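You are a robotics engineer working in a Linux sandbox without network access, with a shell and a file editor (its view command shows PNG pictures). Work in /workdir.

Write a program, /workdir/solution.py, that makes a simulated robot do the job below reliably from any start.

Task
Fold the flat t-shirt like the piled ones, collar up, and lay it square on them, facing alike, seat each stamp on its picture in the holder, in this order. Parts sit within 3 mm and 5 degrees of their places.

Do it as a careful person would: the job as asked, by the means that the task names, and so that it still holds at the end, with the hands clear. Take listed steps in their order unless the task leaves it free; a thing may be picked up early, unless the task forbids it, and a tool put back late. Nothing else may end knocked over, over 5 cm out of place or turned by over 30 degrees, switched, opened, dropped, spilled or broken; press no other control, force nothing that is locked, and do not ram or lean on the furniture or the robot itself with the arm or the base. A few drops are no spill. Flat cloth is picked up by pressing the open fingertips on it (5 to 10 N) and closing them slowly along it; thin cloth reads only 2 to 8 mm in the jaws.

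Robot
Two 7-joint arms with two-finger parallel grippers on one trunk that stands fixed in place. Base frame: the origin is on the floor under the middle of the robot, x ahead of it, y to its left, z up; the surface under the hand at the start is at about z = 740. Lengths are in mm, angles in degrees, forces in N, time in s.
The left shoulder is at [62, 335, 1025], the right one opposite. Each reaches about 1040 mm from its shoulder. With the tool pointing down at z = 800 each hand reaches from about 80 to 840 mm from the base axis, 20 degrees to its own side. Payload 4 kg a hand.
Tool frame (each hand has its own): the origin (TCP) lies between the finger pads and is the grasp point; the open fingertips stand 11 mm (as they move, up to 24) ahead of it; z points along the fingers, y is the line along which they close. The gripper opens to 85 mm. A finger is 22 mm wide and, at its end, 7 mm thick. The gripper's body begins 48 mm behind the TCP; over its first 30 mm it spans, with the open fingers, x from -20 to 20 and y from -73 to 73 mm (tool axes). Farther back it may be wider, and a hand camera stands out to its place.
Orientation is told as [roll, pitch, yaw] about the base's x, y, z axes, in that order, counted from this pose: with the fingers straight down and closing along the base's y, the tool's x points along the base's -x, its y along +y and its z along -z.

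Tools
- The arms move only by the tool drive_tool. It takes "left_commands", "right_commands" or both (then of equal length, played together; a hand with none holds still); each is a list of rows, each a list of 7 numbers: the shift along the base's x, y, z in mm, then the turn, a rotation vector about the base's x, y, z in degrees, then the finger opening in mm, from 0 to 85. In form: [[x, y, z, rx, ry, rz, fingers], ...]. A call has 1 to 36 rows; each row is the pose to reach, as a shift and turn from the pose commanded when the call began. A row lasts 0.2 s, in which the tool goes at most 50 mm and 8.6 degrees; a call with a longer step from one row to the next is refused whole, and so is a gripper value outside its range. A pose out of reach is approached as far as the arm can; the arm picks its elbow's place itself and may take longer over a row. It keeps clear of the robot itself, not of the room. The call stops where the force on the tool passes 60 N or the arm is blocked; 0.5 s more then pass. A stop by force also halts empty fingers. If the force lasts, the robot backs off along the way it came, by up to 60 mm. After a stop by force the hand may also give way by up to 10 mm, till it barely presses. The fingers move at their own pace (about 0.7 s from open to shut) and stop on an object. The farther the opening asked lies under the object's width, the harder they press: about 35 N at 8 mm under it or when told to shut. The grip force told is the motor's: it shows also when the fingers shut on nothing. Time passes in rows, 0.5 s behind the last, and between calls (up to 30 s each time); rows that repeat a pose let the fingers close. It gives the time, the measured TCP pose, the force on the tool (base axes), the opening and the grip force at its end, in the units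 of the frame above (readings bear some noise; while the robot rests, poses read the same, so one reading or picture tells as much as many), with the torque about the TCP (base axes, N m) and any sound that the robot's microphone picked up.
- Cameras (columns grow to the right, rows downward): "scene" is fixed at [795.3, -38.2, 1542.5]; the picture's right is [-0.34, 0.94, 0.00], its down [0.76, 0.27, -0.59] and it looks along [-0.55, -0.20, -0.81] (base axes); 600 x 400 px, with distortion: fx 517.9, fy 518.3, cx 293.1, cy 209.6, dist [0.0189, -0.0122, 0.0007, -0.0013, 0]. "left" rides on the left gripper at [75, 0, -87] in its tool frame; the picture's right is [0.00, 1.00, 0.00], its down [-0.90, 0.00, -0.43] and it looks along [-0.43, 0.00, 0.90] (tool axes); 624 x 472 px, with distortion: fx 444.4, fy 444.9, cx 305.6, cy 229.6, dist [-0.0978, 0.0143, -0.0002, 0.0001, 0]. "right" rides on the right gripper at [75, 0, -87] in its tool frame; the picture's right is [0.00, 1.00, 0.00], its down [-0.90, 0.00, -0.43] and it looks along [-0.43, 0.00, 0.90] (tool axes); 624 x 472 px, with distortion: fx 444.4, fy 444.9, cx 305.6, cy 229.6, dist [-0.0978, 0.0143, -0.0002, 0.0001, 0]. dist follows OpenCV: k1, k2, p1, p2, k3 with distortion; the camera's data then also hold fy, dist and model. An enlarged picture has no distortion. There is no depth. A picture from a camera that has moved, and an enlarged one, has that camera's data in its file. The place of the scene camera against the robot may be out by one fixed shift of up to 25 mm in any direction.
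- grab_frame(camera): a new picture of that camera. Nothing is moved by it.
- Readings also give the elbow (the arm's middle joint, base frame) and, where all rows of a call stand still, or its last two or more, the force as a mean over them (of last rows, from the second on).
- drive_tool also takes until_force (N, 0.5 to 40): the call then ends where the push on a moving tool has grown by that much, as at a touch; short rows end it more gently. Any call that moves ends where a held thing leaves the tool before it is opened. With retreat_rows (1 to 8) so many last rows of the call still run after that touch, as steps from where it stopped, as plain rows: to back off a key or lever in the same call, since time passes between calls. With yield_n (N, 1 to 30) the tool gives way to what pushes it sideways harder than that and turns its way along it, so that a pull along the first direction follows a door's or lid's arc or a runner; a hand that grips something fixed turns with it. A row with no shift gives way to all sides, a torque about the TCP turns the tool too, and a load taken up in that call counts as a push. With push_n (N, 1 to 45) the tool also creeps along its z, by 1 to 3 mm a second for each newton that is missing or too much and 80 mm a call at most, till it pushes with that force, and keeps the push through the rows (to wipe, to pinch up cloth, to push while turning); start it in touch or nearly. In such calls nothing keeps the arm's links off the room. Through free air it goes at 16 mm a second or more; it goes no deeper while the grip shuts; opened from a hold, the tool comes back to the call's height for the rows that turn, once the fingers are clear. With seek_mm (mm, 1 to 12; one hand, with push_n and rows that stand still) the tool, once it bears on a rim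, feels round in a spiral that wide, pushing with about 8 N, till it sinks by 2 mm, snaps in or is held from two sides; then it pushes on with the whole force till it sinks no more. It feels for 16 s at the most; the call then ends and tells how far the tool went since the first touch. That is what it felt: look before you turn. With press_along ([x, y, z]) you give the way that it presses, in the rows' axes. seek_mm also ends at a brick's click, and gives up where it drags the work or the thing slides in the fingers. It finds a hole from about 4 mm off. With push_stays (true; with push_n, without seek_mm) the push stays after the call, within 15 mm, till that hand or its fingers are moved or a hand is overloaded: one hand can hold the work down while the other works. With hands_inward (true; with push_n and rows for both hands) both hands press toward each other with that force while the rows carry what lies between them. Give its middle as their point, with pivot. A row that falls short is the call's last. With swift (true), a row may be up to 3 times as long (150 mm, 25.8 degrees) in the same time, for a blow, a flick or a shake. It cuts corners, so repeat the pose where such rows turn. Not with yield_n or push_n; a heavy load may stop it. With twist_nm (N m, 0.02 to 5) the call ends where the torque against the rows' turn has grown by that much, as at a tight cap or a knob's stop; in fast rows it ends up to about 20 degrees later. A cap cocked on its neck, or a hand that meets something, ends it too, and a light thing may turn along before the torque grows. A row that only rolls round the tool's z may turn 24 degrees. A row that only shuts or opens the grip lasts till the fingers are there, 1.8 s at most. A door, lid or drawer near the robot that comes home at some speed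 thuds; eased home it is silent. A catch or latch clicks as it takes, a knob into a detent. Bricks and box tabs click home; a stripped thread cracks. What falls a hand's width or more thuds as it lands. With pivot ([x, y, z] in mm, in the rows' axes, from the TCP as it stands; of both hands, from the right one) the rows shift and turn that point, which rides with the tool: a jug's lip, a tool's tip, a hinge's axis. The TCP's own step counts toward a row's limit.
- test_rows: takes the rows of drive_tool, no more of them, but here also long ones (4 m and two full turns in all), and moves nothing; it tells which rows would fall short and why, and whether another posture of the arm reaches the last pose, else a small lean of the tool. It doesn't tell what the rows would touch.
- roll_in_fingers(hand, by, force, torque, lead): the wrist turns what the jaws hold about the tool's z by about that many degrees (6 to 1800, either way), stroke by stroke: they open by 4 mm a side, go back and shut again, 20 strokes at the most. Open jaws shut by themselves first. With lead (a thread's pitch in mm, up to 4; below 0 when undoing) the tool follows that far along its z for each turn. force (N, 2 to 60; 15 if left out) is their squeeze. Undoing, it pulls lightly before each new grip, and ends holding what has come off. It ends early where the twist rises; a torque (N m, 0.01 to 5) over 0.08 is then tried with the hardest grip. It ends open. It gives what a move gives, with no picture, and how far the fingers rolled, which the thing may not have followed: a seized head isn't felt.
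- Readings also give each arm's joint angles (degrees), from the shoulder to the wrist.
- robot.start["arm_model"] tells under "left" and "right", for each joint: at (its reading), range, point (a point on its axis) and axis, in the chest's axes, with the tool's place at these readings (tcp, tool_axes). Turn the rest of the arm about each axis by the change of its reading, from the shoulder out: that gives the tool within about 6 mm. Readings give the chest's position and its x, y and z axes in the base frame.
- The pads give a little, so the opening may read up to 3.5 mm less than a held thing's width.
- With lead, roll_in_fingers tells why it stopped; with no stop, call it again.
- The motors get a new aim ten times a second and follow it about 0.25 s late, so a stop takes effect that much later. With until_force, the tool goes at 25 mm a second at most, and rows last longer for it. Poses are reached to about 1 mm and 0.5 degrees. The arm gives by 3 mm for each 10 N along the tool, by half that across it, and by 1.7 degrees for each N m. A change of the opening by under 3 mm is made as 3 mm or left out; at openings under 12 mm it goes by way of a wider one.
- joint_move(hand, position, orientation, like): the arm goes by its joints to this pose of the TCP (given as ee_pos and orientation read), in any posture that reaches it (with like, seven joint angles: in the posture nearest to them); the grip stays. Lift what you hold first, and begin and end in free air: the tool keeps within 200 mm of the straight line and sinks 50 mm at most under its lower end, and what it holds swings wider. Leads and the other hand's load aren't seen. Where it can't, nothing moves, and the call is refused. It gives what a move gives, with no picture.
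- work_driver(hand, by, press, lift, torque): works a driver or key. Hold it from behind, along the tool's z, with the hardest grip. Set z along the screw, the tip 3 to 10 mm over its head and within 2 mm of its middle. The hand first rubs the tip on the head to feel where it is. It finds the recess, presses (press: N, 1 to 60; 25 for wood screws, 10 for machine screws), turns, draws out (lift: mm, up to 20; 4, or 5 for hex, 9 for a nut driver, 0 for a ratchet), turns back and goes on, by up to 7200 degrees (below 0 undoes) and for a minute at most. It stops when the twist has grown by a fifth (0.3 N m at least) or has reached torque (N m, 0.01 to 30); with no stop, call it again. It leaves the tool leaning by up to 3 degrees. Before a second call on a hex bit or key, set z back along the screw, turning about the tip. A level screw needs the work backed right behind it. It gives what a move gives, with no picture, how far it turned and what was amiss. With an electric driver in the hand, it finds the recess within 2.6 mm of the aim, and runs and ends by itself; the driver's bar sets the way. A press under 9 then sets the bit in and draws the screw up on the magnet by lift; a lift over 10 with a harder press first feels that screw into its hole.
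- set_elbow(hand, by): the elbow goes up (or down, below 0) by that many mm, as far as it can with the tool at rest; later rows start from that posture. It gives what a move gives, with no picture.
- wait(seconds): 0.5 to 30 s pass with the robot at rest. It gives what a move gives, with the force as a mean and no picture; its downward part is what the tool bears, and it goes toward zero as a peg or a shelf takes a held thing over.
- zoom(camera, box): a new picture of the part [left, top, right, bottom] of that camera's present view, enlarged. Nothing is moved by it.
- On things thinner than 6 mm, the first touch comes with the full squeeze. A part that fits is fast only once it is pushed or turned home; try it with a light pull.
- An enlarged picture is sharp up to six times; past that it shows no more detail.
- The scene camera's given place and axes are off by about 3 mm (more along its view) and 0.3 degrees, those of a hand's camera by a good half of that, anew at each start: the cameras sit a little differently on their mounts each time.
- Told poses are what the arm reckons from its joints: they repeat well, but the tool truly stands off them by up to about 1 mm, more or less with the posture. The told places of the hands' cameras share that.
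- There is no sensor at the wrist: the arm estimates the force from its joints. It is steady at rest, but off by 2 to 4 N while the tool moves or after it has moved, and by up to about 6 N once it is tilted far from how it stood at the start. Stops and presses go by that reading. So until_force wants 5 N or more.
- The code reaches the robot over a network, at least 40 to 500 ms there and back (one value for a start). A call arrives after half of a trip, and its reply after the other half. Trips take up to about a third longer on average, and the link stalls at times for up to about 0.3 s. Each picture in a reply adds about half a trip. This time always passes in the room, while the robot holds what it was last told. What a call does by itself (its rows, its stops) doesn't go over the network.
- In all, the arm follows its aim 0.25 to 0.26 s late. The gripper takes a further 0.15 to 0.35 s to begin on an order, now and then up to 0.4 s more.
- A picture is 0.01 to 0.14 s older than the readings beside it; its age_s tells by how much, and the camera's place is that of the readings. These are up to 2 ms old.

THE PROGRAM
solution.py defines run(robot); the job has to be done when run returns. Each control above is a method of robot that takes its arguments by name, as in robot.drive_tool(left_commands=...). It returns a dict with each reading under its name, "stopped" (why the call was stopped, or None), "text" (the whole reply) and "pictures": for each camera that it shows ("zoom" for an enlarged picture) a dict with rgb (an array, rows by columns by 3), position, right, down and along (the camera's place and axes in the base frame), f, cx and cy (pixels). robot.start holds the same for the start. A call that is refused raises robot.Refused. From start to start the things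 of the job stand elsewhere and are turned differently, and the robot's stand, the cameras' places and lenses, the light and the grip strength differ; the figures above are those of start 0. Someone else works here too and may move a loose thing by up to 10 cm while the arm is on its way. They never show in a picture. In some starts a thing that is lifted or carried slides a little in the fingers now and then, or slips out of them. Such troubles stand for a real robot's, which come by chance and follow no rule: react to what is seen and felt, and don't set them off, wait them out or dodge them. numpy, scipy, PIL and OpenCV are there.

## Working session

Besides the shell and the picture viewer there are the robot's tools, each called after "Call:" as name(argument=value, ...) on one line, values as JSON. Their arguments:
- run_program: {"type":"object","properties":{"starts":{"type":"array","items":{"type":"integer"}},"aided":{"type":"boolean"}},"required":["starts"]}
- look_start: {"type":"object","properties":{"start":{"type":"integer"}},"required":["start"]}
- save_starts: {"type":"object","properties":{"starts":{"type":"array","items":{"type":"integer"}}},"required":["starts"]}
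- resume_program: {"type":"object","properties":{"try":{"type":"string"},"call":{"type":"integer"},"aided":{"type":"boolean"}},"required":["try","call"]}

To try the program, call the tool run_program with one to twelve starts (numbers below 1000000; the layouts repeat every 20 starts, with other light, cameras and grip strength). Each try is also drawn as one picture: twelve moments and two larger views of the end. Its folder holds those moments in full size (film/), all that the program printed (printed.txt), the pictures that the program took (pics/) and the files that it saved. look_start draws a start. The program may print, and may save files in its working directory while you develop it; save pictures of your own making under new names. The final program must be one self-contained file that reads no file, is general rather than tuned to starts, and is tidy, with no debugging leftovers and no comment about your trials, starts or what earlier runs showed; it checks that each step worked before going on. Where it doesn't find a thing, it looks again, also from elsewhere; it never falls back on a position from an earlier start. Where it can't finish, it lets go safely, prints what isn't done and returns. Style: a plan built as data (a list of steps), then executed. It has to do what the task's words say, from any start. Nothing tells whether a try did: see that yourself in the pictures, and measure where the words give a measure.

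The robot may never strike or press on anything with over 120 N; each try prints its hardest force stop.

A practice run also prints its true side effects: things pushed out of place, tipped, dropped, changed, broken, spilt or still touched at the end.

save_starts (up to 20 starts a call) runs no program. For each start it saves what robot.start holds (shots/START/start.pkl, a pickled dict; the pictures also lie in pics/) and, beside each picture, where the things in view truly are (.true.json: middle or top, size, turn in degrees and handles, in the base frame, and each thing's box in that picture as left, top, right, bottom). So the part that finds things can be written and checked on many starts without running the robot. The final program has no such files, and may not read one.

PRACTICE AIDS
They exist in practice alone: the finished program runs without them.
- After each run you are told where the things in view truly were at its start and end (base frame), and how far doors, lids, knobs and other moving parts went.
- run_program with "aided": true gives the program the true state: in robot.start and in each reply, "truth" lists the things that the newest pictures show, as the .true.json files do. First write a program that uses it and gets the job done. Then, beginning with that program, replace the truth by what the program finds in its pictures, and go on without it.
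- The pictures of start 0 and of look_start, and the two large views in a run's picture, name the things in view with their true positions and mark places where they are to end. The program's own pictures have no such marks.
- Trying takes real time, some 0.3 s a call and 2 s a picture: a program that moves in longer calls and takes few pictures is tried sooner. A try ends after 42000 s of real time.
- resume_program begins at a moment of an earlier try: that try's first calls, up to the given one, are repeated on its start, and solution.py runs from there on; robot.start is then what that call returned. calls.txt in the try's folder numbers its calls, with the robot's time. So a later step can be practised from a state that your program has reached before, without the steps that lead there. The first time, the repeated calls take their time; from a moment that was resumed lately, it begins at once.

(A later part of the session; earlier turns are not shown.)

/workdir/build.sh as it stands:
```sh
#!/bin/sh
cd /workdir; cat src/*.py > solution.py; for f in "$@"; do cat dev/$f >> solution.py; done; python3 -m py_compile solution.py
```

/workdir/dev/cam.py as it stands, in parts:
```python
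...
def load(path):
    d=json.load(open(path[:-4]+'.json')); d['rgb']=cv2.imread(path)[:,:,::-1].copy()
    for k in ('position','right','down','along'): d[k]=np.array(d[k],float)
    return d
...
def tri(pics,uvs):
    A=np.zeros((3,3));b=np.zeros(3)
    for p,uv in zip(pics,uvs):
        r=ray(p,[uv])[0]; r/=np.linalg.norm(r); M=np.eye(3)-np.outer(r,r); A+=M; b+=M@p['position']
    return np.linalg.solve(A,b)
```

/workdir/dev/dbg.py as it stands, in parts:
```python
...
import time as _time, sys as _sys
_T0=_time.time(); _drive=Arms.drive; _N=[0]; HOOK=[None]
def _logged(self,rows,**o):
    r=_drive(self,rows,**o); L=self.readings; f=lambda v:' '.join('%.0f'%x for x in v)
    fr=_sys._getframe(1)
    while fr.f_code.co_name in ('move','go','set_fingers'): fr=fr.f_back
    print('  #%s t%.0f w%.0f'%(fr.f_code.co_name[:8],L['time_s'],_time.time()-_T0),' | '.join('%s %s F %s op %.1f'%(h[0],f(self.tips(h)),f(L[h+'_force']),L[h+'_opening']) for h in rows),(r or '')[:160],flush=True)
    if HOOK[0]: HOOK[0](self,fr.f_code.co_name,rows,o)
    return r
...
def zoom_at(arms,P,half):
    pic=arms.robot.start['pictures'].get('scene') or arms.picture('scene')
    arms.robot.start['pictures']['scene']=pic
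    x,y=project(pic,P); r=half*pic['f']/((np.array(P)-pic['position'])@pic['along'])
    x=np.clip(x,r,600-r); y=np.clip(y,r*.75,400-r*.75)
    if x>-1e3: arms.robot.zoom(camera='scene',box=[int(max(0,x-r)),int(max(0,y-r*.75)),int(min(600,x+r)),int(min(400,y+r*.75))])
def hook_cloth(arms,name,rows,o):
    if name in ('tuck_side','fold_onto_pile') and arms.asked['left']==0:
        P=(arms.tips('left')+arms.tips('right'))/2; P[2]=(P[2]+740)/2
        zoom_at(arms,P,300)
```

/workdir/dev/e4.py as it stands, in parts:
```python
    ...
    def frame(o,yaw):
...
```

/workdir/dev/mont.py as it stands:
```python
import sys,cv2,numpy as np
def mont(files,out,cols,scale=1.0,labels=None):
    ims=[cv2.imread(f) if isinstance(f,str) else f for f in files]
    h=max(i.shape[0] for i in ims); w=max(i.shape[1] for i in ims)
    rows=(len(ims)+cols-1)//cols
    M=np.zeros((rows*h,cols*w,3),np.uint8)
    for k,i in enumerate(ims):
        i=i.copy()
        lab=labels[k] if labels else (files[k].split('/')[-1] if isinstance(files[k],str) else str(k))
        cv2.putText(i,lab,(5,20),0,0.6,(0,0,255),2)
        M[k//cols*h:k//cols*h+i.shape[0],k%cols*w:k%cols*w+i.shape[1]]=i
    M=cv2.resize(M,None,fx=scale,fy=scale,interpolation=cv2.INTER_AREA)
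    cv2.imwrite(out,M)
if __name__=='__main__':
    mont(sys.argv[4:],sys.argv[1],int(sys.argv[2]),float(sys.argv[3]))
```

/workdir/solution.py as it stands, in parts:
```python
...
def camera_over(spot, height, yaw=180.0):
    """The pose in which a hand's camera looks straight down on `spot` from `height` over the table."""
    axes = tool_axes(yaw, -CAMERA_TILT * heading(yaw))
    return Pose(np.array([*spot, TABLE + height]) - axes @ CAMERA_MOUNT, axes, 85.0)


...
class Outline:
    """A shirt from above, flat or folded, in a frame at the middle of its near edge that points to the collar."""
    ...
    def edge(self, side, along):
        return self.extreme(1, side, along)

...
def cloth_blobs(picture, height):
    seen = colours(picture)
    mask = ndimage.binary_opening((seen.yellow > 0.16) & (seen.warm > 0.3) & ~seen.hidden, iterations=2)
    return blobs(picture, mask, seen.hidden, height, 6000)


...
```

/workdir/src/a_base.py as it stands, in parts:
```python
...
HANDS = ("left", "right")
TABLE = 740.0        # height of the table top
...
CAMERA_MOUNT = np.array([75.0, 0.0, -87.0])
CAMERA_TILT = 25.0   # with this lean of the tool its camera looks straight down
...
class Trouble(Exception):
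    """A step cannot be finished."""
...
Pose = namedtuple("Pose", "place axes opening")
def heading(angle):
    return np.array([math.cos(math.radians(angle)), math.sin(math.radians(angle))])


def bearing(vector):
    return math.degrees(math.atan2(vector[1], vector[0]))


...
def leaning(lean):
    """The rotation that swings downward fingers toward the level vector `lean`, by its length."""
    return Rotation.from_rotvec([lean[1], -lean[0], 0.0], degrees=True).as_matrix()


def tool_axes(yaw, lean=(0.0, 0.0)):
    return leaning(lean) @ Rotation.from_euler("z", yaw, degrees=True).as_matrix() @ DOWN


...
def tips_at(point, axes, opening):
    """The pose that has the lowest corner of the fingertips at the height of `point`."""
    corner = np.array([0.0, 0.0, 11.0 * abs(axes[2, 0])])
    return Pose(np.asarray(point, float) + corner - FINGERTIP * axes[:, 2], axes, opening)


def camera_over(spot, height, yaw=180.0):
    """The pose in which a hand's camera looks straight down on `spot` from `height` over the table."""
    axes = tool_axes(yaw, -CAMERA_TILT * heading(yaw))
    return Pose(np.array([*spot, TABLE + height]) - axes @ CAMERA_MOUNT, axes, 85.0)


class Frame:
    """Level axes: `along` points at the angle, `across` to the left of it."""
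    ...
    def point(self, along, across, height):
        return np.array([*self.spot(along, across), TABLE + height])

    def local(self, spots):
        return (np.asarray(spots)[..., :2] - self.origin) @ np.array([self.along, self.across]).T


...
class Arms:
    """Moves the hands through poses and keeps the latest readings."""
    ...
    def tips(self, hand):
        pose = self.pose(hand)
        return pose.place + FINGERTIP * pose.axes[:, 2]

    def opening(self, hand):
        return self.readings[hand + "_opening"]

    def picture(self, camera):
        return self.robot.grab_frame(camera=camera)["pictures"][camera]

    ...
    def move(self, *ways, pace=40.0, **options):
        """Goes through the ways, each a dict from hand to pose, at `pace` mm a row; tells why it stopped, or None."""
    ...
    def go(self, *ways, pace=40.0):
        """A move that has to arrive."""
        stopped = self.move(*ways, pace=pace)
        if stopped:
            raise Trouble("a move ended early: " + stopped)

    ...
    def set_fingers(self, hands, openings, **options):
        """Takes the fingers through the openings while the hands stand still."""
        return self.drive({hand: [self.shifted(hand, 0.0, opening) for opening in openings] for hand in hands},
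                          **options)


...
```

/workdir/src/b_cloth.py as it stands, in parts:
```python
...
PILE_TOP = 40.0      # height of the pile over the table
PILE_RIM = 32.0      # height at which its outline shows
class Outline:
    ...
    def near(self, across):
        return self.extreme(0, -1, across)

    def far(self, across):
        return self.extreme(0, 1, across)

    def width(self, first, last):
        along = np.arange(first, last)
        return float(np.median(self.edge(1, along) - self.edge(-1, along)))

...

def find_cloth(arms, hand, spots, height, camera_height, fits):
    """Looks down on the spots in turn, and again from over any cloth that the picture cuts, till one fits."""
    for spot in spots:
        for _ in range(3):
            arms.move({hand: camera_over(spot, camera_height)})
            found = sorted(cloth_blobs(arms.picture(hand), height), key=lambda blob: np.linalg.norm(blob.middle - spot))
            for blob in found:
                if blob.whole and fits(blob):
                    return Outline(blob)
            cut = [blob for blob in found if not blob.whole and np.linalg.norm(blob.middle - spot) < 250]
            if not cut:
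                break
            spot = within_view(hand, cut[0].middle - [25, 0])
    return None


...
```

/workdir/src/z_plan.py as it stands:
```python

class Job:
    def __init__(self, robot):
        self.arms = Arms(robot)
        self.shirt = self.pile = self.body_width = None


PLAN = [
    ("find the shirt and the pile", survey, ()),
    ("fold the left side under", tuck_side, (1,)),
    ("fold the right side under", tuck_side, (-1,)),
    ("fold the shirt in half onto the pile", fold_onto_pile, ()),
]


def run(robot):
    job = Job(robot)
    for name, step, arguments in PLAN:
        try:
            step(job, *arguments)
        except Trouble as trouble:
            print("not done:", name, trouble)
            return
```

View /workdir/dev/m.jpg

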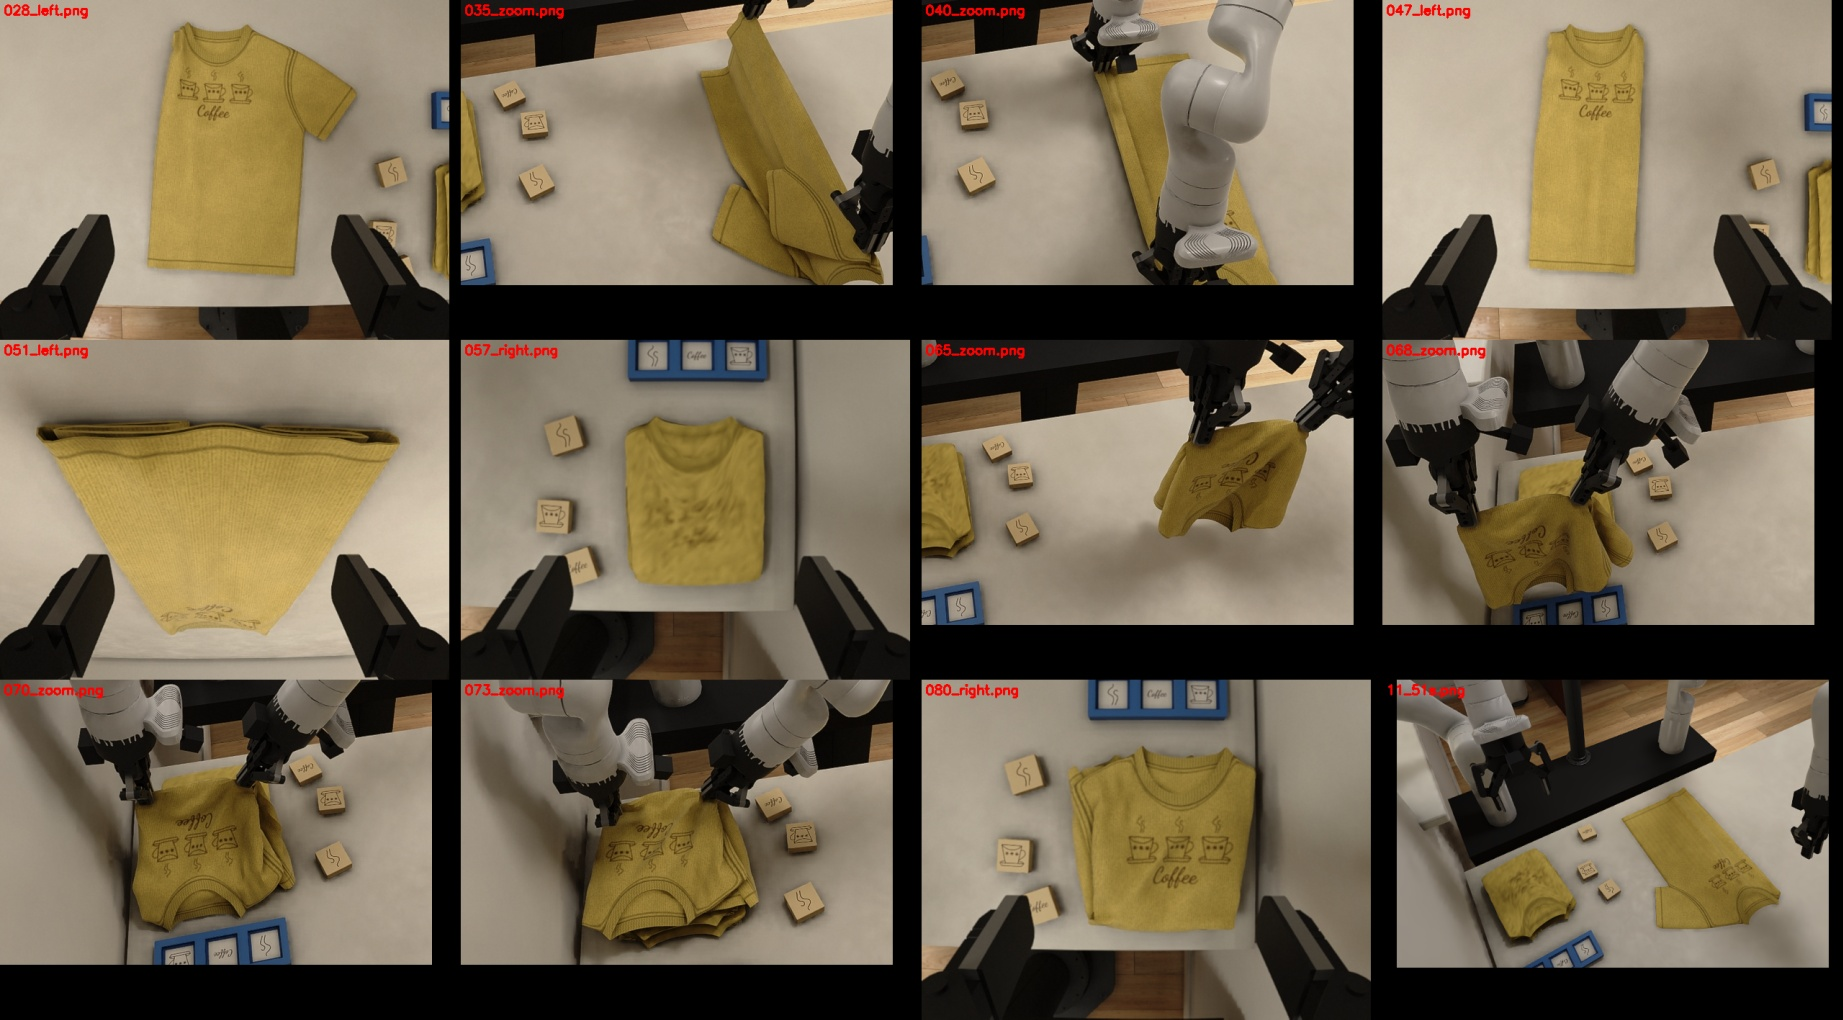

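```bash
cd /workdir
cat > dev/prof.py <<'E'
import sys; sys.path.insert(0,'dev'); sys.path.insert(0,'.')
from cam import load
import solution as S, numpy as np
h=float(sys.argv[1])
for f in sys.argv[2:]:
    p=load(f)
    for b in S.cloth_blobs(p,h)[:1]:
        o=S.Outline(b); a=np.array([.05,.2,.35,.5,.65,.8,.88])*o.length
        print(f[5:],b.whole,o,'collar',o.collar,'L',o.edge(1,a).round(),'R',o.edge(-1,a).round())
E
python3 dev/prof.py 5 runs/008_start6/pics/{008,028,047}_left.png;python3 dev/prof.py 48 runs/008_start6/pics/080_right.png; python3 dev/mont.py dev/m.jpg 3 0.8 runs/008_start4/film/1[01]* shots/16/pics/000_scene.png
```

```text
008_start6/pics/008_left.png True 446 x 515 mm at 584, 140, turned -3.4 degrees collar 0.0 L [165. 165. 165. 165. 230. 234. 169.] R [-165. -165. -165. -164. -232. -233. -171.]
008_start6/pics/028_left.png True 443 x 354 mm at 590, 124, turned -4.0 degrees collar 37.0 L [133. 131. 132. 130. 125. 119. 114.] R [-131. -131. -131. -130. -196. -199. -137.]
008_start6/pics/047_left.png True 445 x 190 mm at 596, 149, turned -3.0 degrees collar -11.0 L [94. 93. 92. 91. 86. 82. 79.] R [-94. -92. -91. -92. -91. -91. -91.]
008_start6/pics/080_right.png True 235 x 240 mm at 457, -357, turned -1.4 degrees collar -27.0 L [ 89.  98. 106. 111. 112. 118. 115.] R [ -96. -103. -107. -111. -116. -120. -120.]
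```

View /workdir/dev/m.jpg

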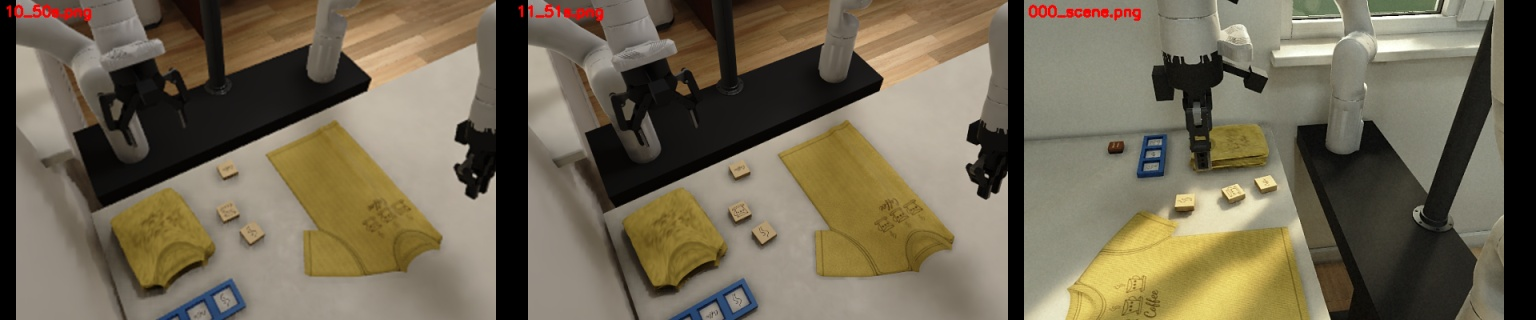

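```bash
cd /workdir; python3 - <<'E'
import cv2,numpy as np
ims=[]
for s,(x,y) in [(0,(120,0)),(8,(100,0)),(13,(130,0)),(5,(130,0))]:
    im=cv2.imread(f'shots/{s}/pics/000_scene.png')[y:y+130,x:x+150]; im=cv2.resize(im,None,fx=3,fy=3,interpolation=cv2.INTER_CUBIC)
    ims.append(cv2.normalize(im,None,0,255,cv2.NORM_MINMAX))
cv2.imwrite('dev/m.jpg',np.hstack(ims))
E
cat > dev/kin.py <<'E'
import pickle,numpy as np
from scipy.spatial.transform import Rotation as Rot
from scipy.optimize import least_squares
M=pickle.load(open('/workdir/shots/0/start.pkl','rb'))['arm_model']
def fk(h,q):
    m=M[h]; P=np.array(m['point']+[m['tcp']],float); A=np.array(m['axis']); T=np.array(m['tool_axes']).T
    for i in range(7):
        R=Rot.from_rotvec(A[i]/np.linalg.norm(A[i])*np.radians(q[i]-m['at'][i])).as_matrix()
        P[i+1:]=(P[i+1:]-P[i])@R.T+P[i]; A[i+1:]=A[i+1:]@R.T; T=R@T
    return P+[0,0,1024.8],T
def ik(h,p,R,q0):
    lo,hi=np.array(M[h]['range']).T
    def f(q):
        P,T=fk(h,q); return np.r_[P[-1]-p,Rot.from_matrix(T@R.T).as_rotvec()*300,0.02*q[2],0.02*q[4]]
    r=least_squares(f,np.clip(q0,lo+1,hi-1),bounds=(lo,hi)); return r.x,np.linalg.norm(r.fun[:6])
E
```

```text
(no output)
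```

View /workdir/dev/m.jpg

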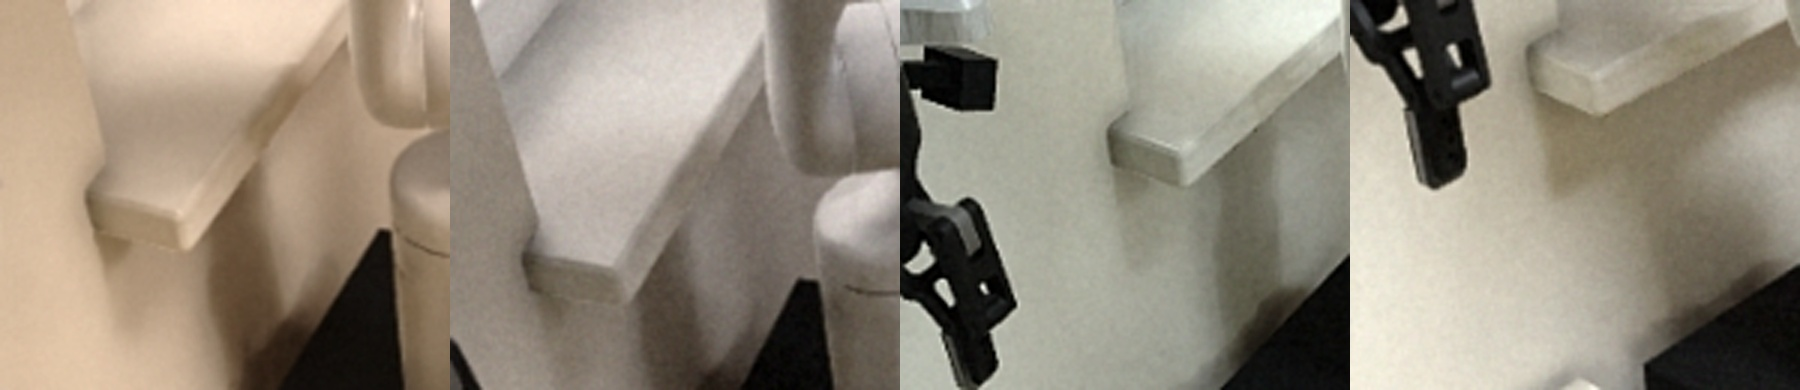

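```bash
cd /workdir; python3 - <<'E'
import sys,pickle; sys.path.insert(0,'dev')
from cam import *
pics=[pickle.load(open(f'shots/{s}/start.pkl','rb'))['pictures']['scene'] for s in (0,8,13,5)]
off=[(120,0),(100,0),(130,0),(130,0)]
for name,pts in [('front top',[(180,213),(618-450,272),(1181-900,152),(1592-1350,76)]),('front bottom',[(185,250),(625-450,304),(1184-900,186),(1598-1350,116)]),('wall top',[(88,196),(526-450,256),(1108-900,129),(1529-1350,52)])]:
    print(name,tri(pics,[(o[0]+p[0]/3,o[1]+p[1]/3) for o,p in zip(off,pts)]).round())
E
```

```text
front top [ 231. -425. 1006.]
front bottom [ 227. -429.  979.]
wall top [ 230. -480. 1004.]
```

```bash
cd /workdir
cat > dev/t2.py <<'E'
def run(robot):
    arms=Arms(robot)
    clear = {"left": np.array([480.0, 200.0, 1080.0]), "right": np.array([450.0, -260.0, 1060.0])}
    arms.go(*({hand: Pose(clear[hand], tool_axes(yaw), 85.0) for hand in HANDS} for yaw in (0, 270)))
    def W(sp,ll,rl): return {'left':tips_at([470,20+sp,850],tool_axes(270,(0,-ll)),60.),'right':tips_at([470,20,850],tool_axes(270,(0,-rl)),60.)}
    for ll,rl in [(10,0),(15,0),(15,5),(20,5),(25,10),(10,-5)]:
        arms.move(W(220,ll,rl))
        r=arms.move(W(100,ll,rl),pace=8)
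        print('RES',ll,rl,'gap %.0f'%(arms.tips('left')[1]-arms.tips('right')[1]),r,arms.readings['left_force'],arms.readings['left_orientation'],arms.readings['right_orientation'])
    arms.picture('scene'); zoom_at(arms,[470,80,980],250)
Arms.drive=_drive
E
./build.sh dbg.py t2.py
```

```text
(no output)
```

Call:
run_program(starts=[14])

```text
start 14: the program ran to its end; ended at 41 s after 16 calls; force stops 0; side effects: none; picture: runs/009_start14/film.png
truly, at the start (base frame, mm): stamped yellow t-shirt middle [481.0, 70.0, 742.0], its own corners (two of the hem, then the upper outer ends) [[249.0, 237.0, 742.0], [250.0, -96.0, 742.0], [596.0, -182.0, 743.0], [596.0, 323.0, 743.0]], the middle of its top edge [684.0, 70.0, 742.0], 100% lying open; wooden coffee stamp middle [285.0, -183.0, 749.0], turned -100.0 degrees; wooden cup stamp middle [355.0, -182.0, 749.0], turned -99.0 degrees; wooden steam stamp middle [433.0, -148.0, 749.0], turned -110.0 degrees; blue stamp holder middle [560.0, -350.0, 747.0], turned -90.0 degrees; folded yellow t-shirt middle [349.0, -344.0, 771.0], turned -90.0 degrees; folded yellow t-shirt middle [359.0, -340.0, 750.0], turned -92.0 degrees; brown ink cube middle [670.0, -400.0, 749.0], turned -90.0 degrees
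truly, at the end (base frame, mm): stamped yellow t-shirt middle [481.0, 70.0, 742.0], its own corners (two of the hem, then the upper outer ends) [[249.0, 237.0, 742.0], [250.0, -96.0, 742.0], [596.0, -182.0, 743.0], [596.0, 323.0, 743.0]], the middle of its top edge [684.0, 70.0, 742.0], 100% lying open; wooden coffee stamp middle [285.0, -183.0, 749.0], turned -100.0 degrees; wooden cup stamp middle [355.0, -182.0, 749.0], turned -99.0 degrees; wooden steam stamp middle [433.0, -148.0, 749.0], turned -110.0 degrees; folded yellow t-shirt middle [359.0, -340.0, 750.0], turned -92.0 degrees; folded yellow t-shirt middle [349.0, -344.0, 771.0], turned -90.0 degrees; blue stamp holder middle [560.0, -350.0, 747.0], turned -90.0 degrees
RES 10 0 gap 117 None [-0.6, 19.6, 0.3] [0.4, -12.9, -89.7] [0.1, 2.3, -90.3]
RES 15 0 gap 111 None [1.0, 12.8, -0.6] [-0.1, -16.8, -89.8] [0.1, 1.4, -90.1]
RES 15 5 gap 121 a hand fell short of its aim [0.1, 23.6, 0.9] [0.2, -17.8, -89.6] [0.0, -2.7, -90.3]
RES 20 5 gap 106 None [1.0, 8.5, 3.7] [-0.2, -20.7, -89.7] [0.2, -4.8, -90.5]
RES 25 10 gap 101 None [0.1, 3.8, 2.6] [0.1, -25.0, -90.2] [-0.1, -9.7, -89.8]
RES 10 -5 gap 108 None [0.8, 12.3, -0.2] [0.0, -11.4, -89.9] [0.2, 6.5, -90.2]
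```

```bash
cd /workdir
python3 - <<'E'
def sub(f,a,b):
    s=open(f).read(); assert s.count(a)==1,(a,s.count(a)); open(f,'w').write(s.replace(a,b))
A='src/a_base.py'; B='src/b_cloth.py'
sub(A,'''def camera_over(spot, height, yaw=180.0):
    """The pose in which a hand's camera looks straight down on `spot` from `height` over the table."""
    axes = tool_axes(yaw, -CAMERA_TILT * heading(yaw))
    return Pose(np.array([*spot, TABLE + height]) - axes @ CAMERA_MOUNT, axes, 85.0)
''','''def camera_on(spot, height, slant=0.0, yaw=180.0):
    """The pose in which a hand's camera looks at `spot` from `height` over the table, `slant` off the vertical."""
    axes = tool_axes(yaw, (slant - CAMERA_TILT) * heading(yaw))
    over = np.asarray(spot) - height * math.tan(math.radians(slant)) * heading(yaw)
    return Pose(np.array([*over, TABLE + height]) - axes @ CAMERA_MOUNT, axes, 85.0)
''')
s=open(B).read()
a=s.index('def find_cloth'); 
s=s[:a]+'''def overlook(hand, spot):
    """A hand's pose for a view of the table round a spot, clear of the trunk, the wall and the other hand."""
    if hand == "left":
        return camera_on(np.clip(spot, [400, 0], [680, 320]), 570)
    return camera_on(np.clip(spot, [360, -320], [620, -120]), 430, slant=15)


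def find_cloth(arms, hand, spots, height, fits):
    """Looks at the spots in turn, and again at any cloth that the picture cuts, till a whole one fits."""
    for spot in spots:
        for _ in range(3):
            arms.move({hand: overlook(hand, spot)})
            found = sorted(cloth_blobs(arms.picture(hand), height), key=lambda blob: np.linalg.norm(blob.middle - spot))
            for blob in found:
                if blob.whole and fits(blob):
                    return Outline(blob)
            cut = [blob for blob in found if not blob.whole and np.linalg.norm(blob.middle - spot) < 250]
            if not cut:
                break
            spot = cut[0].middle - [25, 0]
    return None


def look_at_shirt(job):
    spots = [(520, 100), (620, 120), (440, 220)]
    if job.shirt:
        spots.insert(0, job.shirt.frame.spot(0.45 * job.shirt.length, 0.0))
    job.shirt = find_cloth(job.arms, "left", spots, 5.0,
                           lambda blob: blob.area > 45000 and np.ptp(blob.rim[:, 0]) > 300)
    if job.shirt is None:
        raise Trouble("the shirt is not to be seen lying open")
    return job.shirt


def find_pile(job, height):
    spots = [(400, -310), (560, -310), (400, -150)]
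    if job.pile:
        spots.insert(0, job.pile.middle)
    pile = find_cloth(job.arms, "right", spots, height,
                      lambda blob: blob.area > 25000 and np.ptp(blob.rim, axis=0).max() < 340)
    if pile is None:
        raise Trouble("the pile is not to be seen")
    return pile


def survey(job):
    """Turns both cameras to the table, well clear of the wall, and finds the pile and the shirt."""
    arms = job.arms
    arms.go(*({hand: Pose(PARK[hand], tool_axes(yaw), 85.0) for hand in HANDS} for yaw in (0, 180)))
    job.pile = find_pile(job, PILE_RIM)
    shirt = look_at_shirt(job)
    job.body_width = shirt.width(30, 200)
    print("pile:", job.pile)
    print("shirt:", shirt)


# ---------------------------------------------------------------- handling cloth

PARK = {"left": np.array([480.0, 200.0, 1080.0]), "right": np.array([450.0, -260.0, 1060.0])}


def holds_cloth(arms):
    return all(arms.opening(hand) > 1.5 for hand in HANDS)


def pinch(arms, spots, axes, opening):
    """Presses the open fingertips on the cloth at the spots and closes them along it."""
    def over(height):
        return {hand: tips_at([*spots[hand], TABLE + height], axes[hand], opening) for hand in HANDS}
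    arms.go(over(150), over(35))
    arms.go(over(5), pace=10)
    arms.set_fingers(HANDS, [opening, *np.linspace(opening, 0, round(opening / 13) + 1)], push_n=7)
    return holds_cloth(arms)


def tuck_side(job, side, hem_spread, shoulder_spread):
    """Lifts the shirt by a fold line till the side hangs, and lays it down again with the side beneath."""
    arms, shirt = job.arms, job.shirt
    half = job.pile.width(40, 170) / 2 - 3
    hem_across = np.median(shirt.edge(side, np.arange(15, 60))) - side * (job.body_width / 2 - half + hem_spread)
    shoulder_across = shirt.collar + side * (half - shoulder_spread)
    spots = {"right": shirt.frame.spot(shirt.near(hem_across) + 18, hem_across),
             "left": shirt.frame.spot(shirt.far(shoulder_across + side * 15) - 22, shoulder_across)}
    line = Frame(spots["right"], bearing(spots["left"] - spots["right"]))
    axes = {"right": tool_axes(180 + line.angle), "left": tool_axes(180 + line.angle, 22 * line.along)}
    if not pinch(arms, spots, axes, 42):
        raise Trouble("the pinch missed")
    held = {hand: line.local(arms.tips(hand))[0] for hand in HANDS}
    held["left"] += 2

    def at(inward, height, opening=0.0):
        return {hand: tips_at(line.point(held[hand], -side * inward, height), axes[hand], opening) for hand in HANDS}
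    arms.go(at(140, 172), pace=28)
    arms.go(at(95, 135), at(35, 50), pace=25)
    arms.go(at(-2, 10), pace=15)
    arms.set_fingers(HANDS, [20])
    arms.go(at(-6, 40, 20), pace=15)
    arms.go(at(-6, 200, 20))
    arms.go({"right": overlook("right", job.pile.middle)})
    print("shirt:", look_at_shirt(job))


def fold_onto_pile(job):
    """Lifts the strip by its middle line, so that it hangs in half, and lays it on the pile, collar end first."""
    arms, strip = job.arms, job.shirt
    job.pile = find_pile(job, PILE_RIM)
    fold = (strip.length - 10) / 2
    near_fold = np.arange(fold - 20, fold + 20)
    edges = {"left": np.median(strip.edge(1, near_fold)), "right": np.median(strip.edge(-1, near_fold))}
    source = Frame(strip.frame.spot(fold, (edges["left"] + edges["right"]) / 2), strip.frame.angle)
    target = job.pile.frame
    half = max((edges["left"] - edges["right"]) / 2 - 20, 67)
    side_lean = {"left": 18.0, "right": 0.0}

    def axes(frame, hand, pitch, roll):
        return leaning(pitch * frame.along) @ tool_axes(270 + frame.angle, -(side_lean[hand] + roll) * frame.across)
    spots = {"left": source.spot(0.0, half), "right": source.spot(0.0, -half)}
    arms.go({"left": Pose(source.point(0, 170, 300), axes(source, "left", 0, 0), 60),
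             "right": Pose(source.point(-60, -200, 300), axes(source, "right", 0, 0), 60)})
    if not pinch(arms, spots, {hand: axes(source, hand, 0, 0) for hand in HANDS}, 60):
        raise Trouble("the pinch missed")
    held = {hand: source.local(arms.tips(hand))[1] for hand in HANDS}

    def at(frame, along, height, pitch, roll, opening=0.0):
        return {hand: tips_at(frame.point(along, held[hand], height), axes(frame, hand, pitch, roll), opening)
                for hand in HANDS}
    arms.go(at(source, 0, 130, 10, 0), at(source, 0, 270, 20, 0), pace=25)
    arms.go(at(target, 255, 270, 28, 8), pace=35)
    arms.go(at(target, 255, PILE_TOP + 202, 28, 8), at(target, 190, PILE_TOP + 148, 18, 8),
            at(target, 110, PILE_TOP + 82, 2, 8), pace=20)
    arms.go(at(target, 27, PILE_TOP + 22, -16, 8), pace=18)
    arms.set_fingers(HANDS, [26])
    arms.go(at(target, 20, PILE_TOP + 60, -16, 8, 26), pace=15)
    arms.go(at(target, 80, PILE_TOP + 190, -8, 8, 26))
    arms.go({hand: Pose(PARK[hand], tool_axes(250), 85.0) for hand in HANDS})
    print("top:", find_pile(job, PILE_TOP + 8))

'''
open(B,'w').write(s)
sub('src/z_plan.py','tuck_side, (1,)','tuck_side, (1, 12, 15)'); sub('src/z_plan.py','tuck_side, (-1,)','tuck_side, (-1, 4, 5)')
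sub('dev/dbg.py',"(r or '')[:160],flush=True)","(r or '')[:160],flush=True,file=_LOG)")
sub('dev/dbg.py',"HOOK=[None]","HOOK=[None]; _LOG=open('dbg.txt','w')")
E
cat > dev/t1.py <<'E'
def hook_fold(arms,name,rows,o):
    if name=='fold_onto_pile' and arms.asked['left']==0: hook_cloth(arms,name,rows,o)
HOOK[0]=hook_fold
E
./build.sh dbg.py t1.py
```

```text
(no output)
```

Call:
run_program(starts=[6,4,11,3])

```text
start 6: the program ran to its end; ended at 120 s after 51 calls; force stops 0; side effects: none; picture: runs/010_start6/film.png
truly, at the start (base frame, mm): stamped yellow t-shirt middle [591.0, 140.0, 742.0], its own corners (two of the hem, then the upper outer ends) [[370.0, 320.0, 742.0], [350.0, -13.0, 742.0], [691.0, -119.0, 743.0], [720.0, 385.0, 743.0]], the middle of its top edge [794.0, 128.0, 742.0], 100% lying open; wooden coffee stamp middle [366.0, -186.0, 749.0], turned -71.0 degrees; wooden cup stamp middle [435.0, -152.0, 749.0], turned -93.0 degrees; wooden steam stamp middle [546.0, -167.0, 749.0], turned -73.0 degrees; folded yellow t-shirt middle [458.0, -348.0, 771.0], turned -89.0 degrees; folded yellow t-shirt middle [468.0, -344.0, 750.0], turned -92.0 degrees; blue stamp holder middle [660.0, -350.0, 747.0], turned -90.0 degrees; brown ink cube middle [770.0, -400.0, 749.0], turned -90.0 degrees
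truly, at the end (base frame, mm): stamped yellow t-shirt middle [444.0, -352.0, 796.0], its own corners (two of the hem, then the upper outer ends) [[542.0, -312.0, 786.0], [550.0, -409.0, 787.0], [483.0, -335.0, 792.0], [455.0, -302.0, 820.0]], the middle of its top edge [553.0, -358.0, 784.0], 27% lying open; wooden coffee stamp middle [366.0, -186.0, 749.0], turned -71.0 degrees; wooden cup stamp middle [435.0, -152.0, 749.0], turned -93.0 degrees; wooden steam stamp middle [546.0, -167.0, 749.0], turned -73.0 degrees; folded yellow t-shirt middle [458.0, -348.0, 771.0], turned -89.0 degrees; folded yellow t-shirt middle [468.0, -344.0, 750.0], turned -92.0 degrees; blue stamp holder middle [660.0, -350.0, 747.0], turned -90.0 degrees
pile: 224 x 185 mm at 459, -351, turned 0.5 degrees
shirt: 446 x 515 mm at 584, 140, turned -3.4 degrees
shirt: 443 x 340 mm at 586, 119, turned -3.4 degrees
shirt: 444 x 176 mm at 591, 140, turned -3.5 degrees
top: 237 x 208 mm at 453, -362, turned -3.0 degrees

start 4: the program ran to its end; ended at 148 s after 73 calls; force stops 0; side effects: none; picture: runs/010_start4/film.png
truly, at the start (base frame, mm): stamped yellow t-shirt middle [490.0, 140.0, 742.0], its own corners (two of the hem, then the upper outer ends) [[258.0, 306.0, 742.0], [259.0, -27.0, 742.0], [606.0, -112.0, 743.0], [604.0, 393.0, 743.0]], the middle of its top edge [693.0, 141.0, 742.0], 100% lying open; wooden coffee stamp middle [259.0, -128.0, 749.0], turned -92.0 degrees; wooden cup stamp middle [373.0, -185.0, 749.0], turned -91.0 degrees; wooden steam stamp middle [453.0, -160.0, 749.0], turned -83.0 degrees; folded yellow t-shirt middle [359.0, -355.0, 771.0], turned -84.0 degrees; folded yellow t-shirt middle [371.0, -347.0, 750.0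], turned -87.0 degrees; blue stamp holder middle [560.0, -350.0, 747.0], turned -90.0 degrees
truly, at the end (base frame, mm): stamped yellow t-shirt middle [350.0, -357.0, 796.0], its own corners (two of the hem, then the upper outer ends) [[448.0, -270.0, 794.0], [456.0, -391.0, 786.0], [401.0, -328.0, 798.0], [365.0, -313.0, 812.0]], the middle of its top edge [454.0, -347.0, 783.0], 26% lying open; wooden coffee stamp middle [259.0, -128.0, 749.0], turned -92.0 degrees; wooden cup stamp middle [373.0, -185.0, 749.0], turned -91.0 degrees; wooden steam stamp middle [453.0, -160.0, 749.0], turned -83.0 degrees; folded yellow t-shirt middle [359.0, -355.0, 771.0], turned -84.0 degrees; folded yellow t-shirt middle [371.0, -347.0, 750.0], turned -87.0 degrees; blue stamp holder middle [560.0, -350.0, 747.0], turned -90.0 degrees
pile: 227 x 181 mm at 364, -355, turned 5.8 degrees
shirt: 446 x 515 mm at 483, 141, turned 0.2 degrees
shirt: 443 x 335 mm at 486, 118, turned 0.0 degrees
shirt: 447 x 170 mm at 488, 141, turned -1.3 degrees
not done: fold the shirt in half onto the pile the pile is not to be seen

start 11: the program ran to its end; ended at 20 s after 19 calls; force stops 0; side effects: none; picture: runs/010_start11/film.png
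truly, at the start (base frame, mm): stamped yellow t-shirt middle [481.0, 20.0, 742.0], its own corners (two of the hem, then the upper outer ends) [[249.0, 187.0, 742.0], [250.0, -146.0, 742.0], [596.0, -232.0, 743.0], [596.0, 273.0, 743.0]], the middle of its top edge [684.0, 20.0, 742.0], 100% lying open; wooden coffee stamp middle [288.0, -182.0, 749.0], turned -112.0 degrees; wooden cup stamp middle [368.0, -222.0, 749.0], turned -92.0 degrees; wooden steam stamp middle [451.0, -185.0, 749.0], turned -74.0 degrees; folded yellow t-shirt middle [355.0, -395.0, 771.0], turned -93.0 degrees; folded yellow t-shirt middle [365.0, -395.0, 750.0], turned -96.0 degrees; blue stamp holder middle [560.0, -400.0, 747.0], turned -90.0 degrees; brown ink cube middle [670.0, -450.0, 749.0], turned -90.0 degrees
truly, at the end (base frame, mm): stamped yellow t-shirt middle [481.0, 20.0, 742.0], its own corners (two of the hem, then the upper outer ends) [[249.0, 187.0, 742.0], [250.0, -146.0, 742.0], [596.0, -232.0, 743.0], [596.0, 273.0, 743.0]], the middle of its top edge [684.0, 20.0, 742.0], 100% lying open; wooden coffee stamp middle [288.0, -182.0, 749.0], turned -112.0 degrees; wooden cup stamp middle [368.0, -222.0, 749.0], turned -92.0 degrees; wooden steam stamp middle [451.0, -185.0, 749.0], turned -74.0 degrees; folded yellow t-shirt middle [355.0, -395.0, 771.0], turned -93.0 degrees; blue stamp holder middle [560.0, -400.0, 747.0], turned -90.0 degrees; folded yellow t-shirt middle [365.0, -395.0, 750.0], turned -96.0 degrees
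not done: find the shirt and the pile the pile is not to be seen

start 3: the program ran to its end; ended at 2 s after 1 calls; force stops 0; side effects: none; picture: runs/010_start3/film.png
truly, at the start (base frame, mm): stamped yellow t-shirt middle [618.0, 115.0, 742.0], its own corners (two of the hem, then the upper outer ends) [[382.0, 276.0, 742.0], [391.0, -57.0, 742.0], [739.0, -134.0, 742.0], [726.0, 370.0, 743.0]], the middle of its top edge [821.0, 120.0, 742.0], 100% lying open; wooden coffee stamp middle [372.0, -184.0, 749.0], turned -123.0 degrees; wooden cup stamp middle [460.0, -173.0, 749.0], turned -107.0 degrees; wooden steam stamp middle [550.0, -175.0, 749.0], turned -62.0 degrees; folded yellow t-shirt middle [465.0, -355.0, 771.0], turned -89.0 degrees; folded yellow t-shirt middle [475.0, -351.0, 750.0], turned -91.0 degrees; blue stamp holder middle [660.0, -350.0, 747.0], turned -90.0 degrees; brown ink cube middle [770.0, -400.0, 749.0], turned -90.0 degrees
truly, at the end (base frame, mm): stamped yellow t-shirt middle [618.0, 115.0, 742.0], its own corners (two of the hem, then the upper outer ends) [[382.0, 276.0, 742.0], [391.0, -57.0, 742.0], [739.0, -134.0, 742.0], [726.0, 370.0, 743.0]], the middle of its top edge [821.0, 120.0, 742.0], 100% lying open; wooden coffee stamp middle [372.0, -184.0, 749.0], turned -123.0 degrees; wooden cup stamp middle [460.0, -173.0, 749.0], turned -107.0 degrees; wooden steam stamp middle [550.0, -175.0, 749.0], turned -62.0 degrees; folded yellow t-shirt middle [465.0, -355.0, 771.0], turned -89.0 degrees; folded yellow t-shirt middle [475.0, -351.0, 750.0], turned -91.0 degrees; blue stamp holder middle [660.0, -350.0, 747.0], turned -90.0 degrees
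not done: find the shirt and the pile a move ended early: stopped in row 10 (right hand): the arm was blocked (upper arm on something outside); the commanded pose is now the measured one
```

```bash
cd /workdir; for s in 6 4; do grep -E "pinch|fold_ont" runs/010_start$s/dbg.txt | tail -13 | cut -c1-140| sed -n '1p;4,10p'; done; cat runs/010_start3/dbg.txt; grep -h angles <(python3 -c "
import pickle
print(pickle.load(open('shots/3/start.pkl','rb'))['text'])"); F=""; for s in 6 4; do F="$F $(ls runs/010_start$s/pics/*_left.png | tail -1) $(ls runs/010_start$s/pics/*_zoom.png | sed -n '2p;4p')"; done; python3 dev/mont.py dev/m.jpg 3 0.85 $F $(ls runs/010_start6/pics/*_right.png | tail -1) $(ls runs/010_start4/pics/*_right.png | tail -9 | head -1) $(ls runs/010_start11/pics/*_right.png | sed -n 3p)
```

```text
  #pinch t57 w232 l 769 67 747 F 1 2 8 op 5.1 | r 382 88 742 F 0 -0 7 op 5.1 
  #pinch t85 w332 l 589 208 748 F 0 1 0 op 60.5 | r 581 73 745 F -1 -1 -1 op 59.9 
  #pinch t94 w445 l 590 205 746 F 0 -1 6 op 5.9 | r 583 74 744 F 0 1 7 op 7.6 
  #fold_ont t98 w488 l 588 206 1008 F 1 -0 -3 op 5.9 | r 580 73 1004 F 1 -1 -0 op 6.8 
  #fold_ont t103 w534 l 602 -283 1015 F 2 0 -1 op 5.9 | r 601 -416 1011 F 0 -1 -1 op 6.8 
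  #fold_ont t107 w587 l 454 -287 866 F 1 1 -2 op 5.7 | r 458 -417 864 F 0 -0 -0 op 6.8 
  #fold_ont t109 w620 l 374 -287 807 F 2 0 -1 op 5.7 | r 374 -418 803 F -1 -0 0 op 6.8 
  #fold_ont t111 w645 l 374 -287 807 F 1 -0 -0 op 25.7 | r 374 -418 803 F -1 -0 1 op 25.7 
  #pinch t63 w258 l 669 83 746 F -1 1 8 op 6.8 | r 285 79 742 F -2 0 7 op 3.2 
  #pinch t91 w473 l 485 208 748 F 0 1 1 op 60.0 | r 482 73 745 F -1 1 -2 op 60.4 
  #pinch t96 w528 l 485 205 745 F -2 1 7 op 5.3 | r 482 75 745 F -1 1 7 op 7.1 
  #fold_ont t100 w570 l 484 206 1010 F 0 1 -0 op 4.8 | r 481 73 1005 F -1 -0 -3 op 6.5 
  #fold_ont t104 w619 l 499 -276 1015 F -2 1 1 op 4.8 | r 511 -405 1012 F -2 -0 -1 op 6.5 
  #fold_ont t109 w672 l 353 -292 866 F 0 2 1 op 4.8 | r 368 -422 863 F 0 -0 -1 op 6.5 
  #fold_ont t111 w710 l 272 -299 807 F -0 1 1 op 4.4 | r 284 -430 803 F 1 1 0 op 6.5 
  #fold_ont t113 w736 l 272 -299 807 F 0 1 0 op 26.4 | r 284 -430 803 F 1 -0 -1 op 26.4 
  #survey t2 w2 l 480 200 1056 F -0 2 -0 op 85.1 | r 450 -261 1037 F -1 1 -0 op 85.1 stopped in row 10 (right hand): the arm was blocked (upper arm on something outside); the commanded pose is now the measured one
left_joint angles: [7.3, 22.3, -32.8, 82.8, 12.1, 78.4, 139.5]
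right_joint angles: [-37.7, 21.8, -58.8, 92.1, 19.1, 76.8, 156.4]
```

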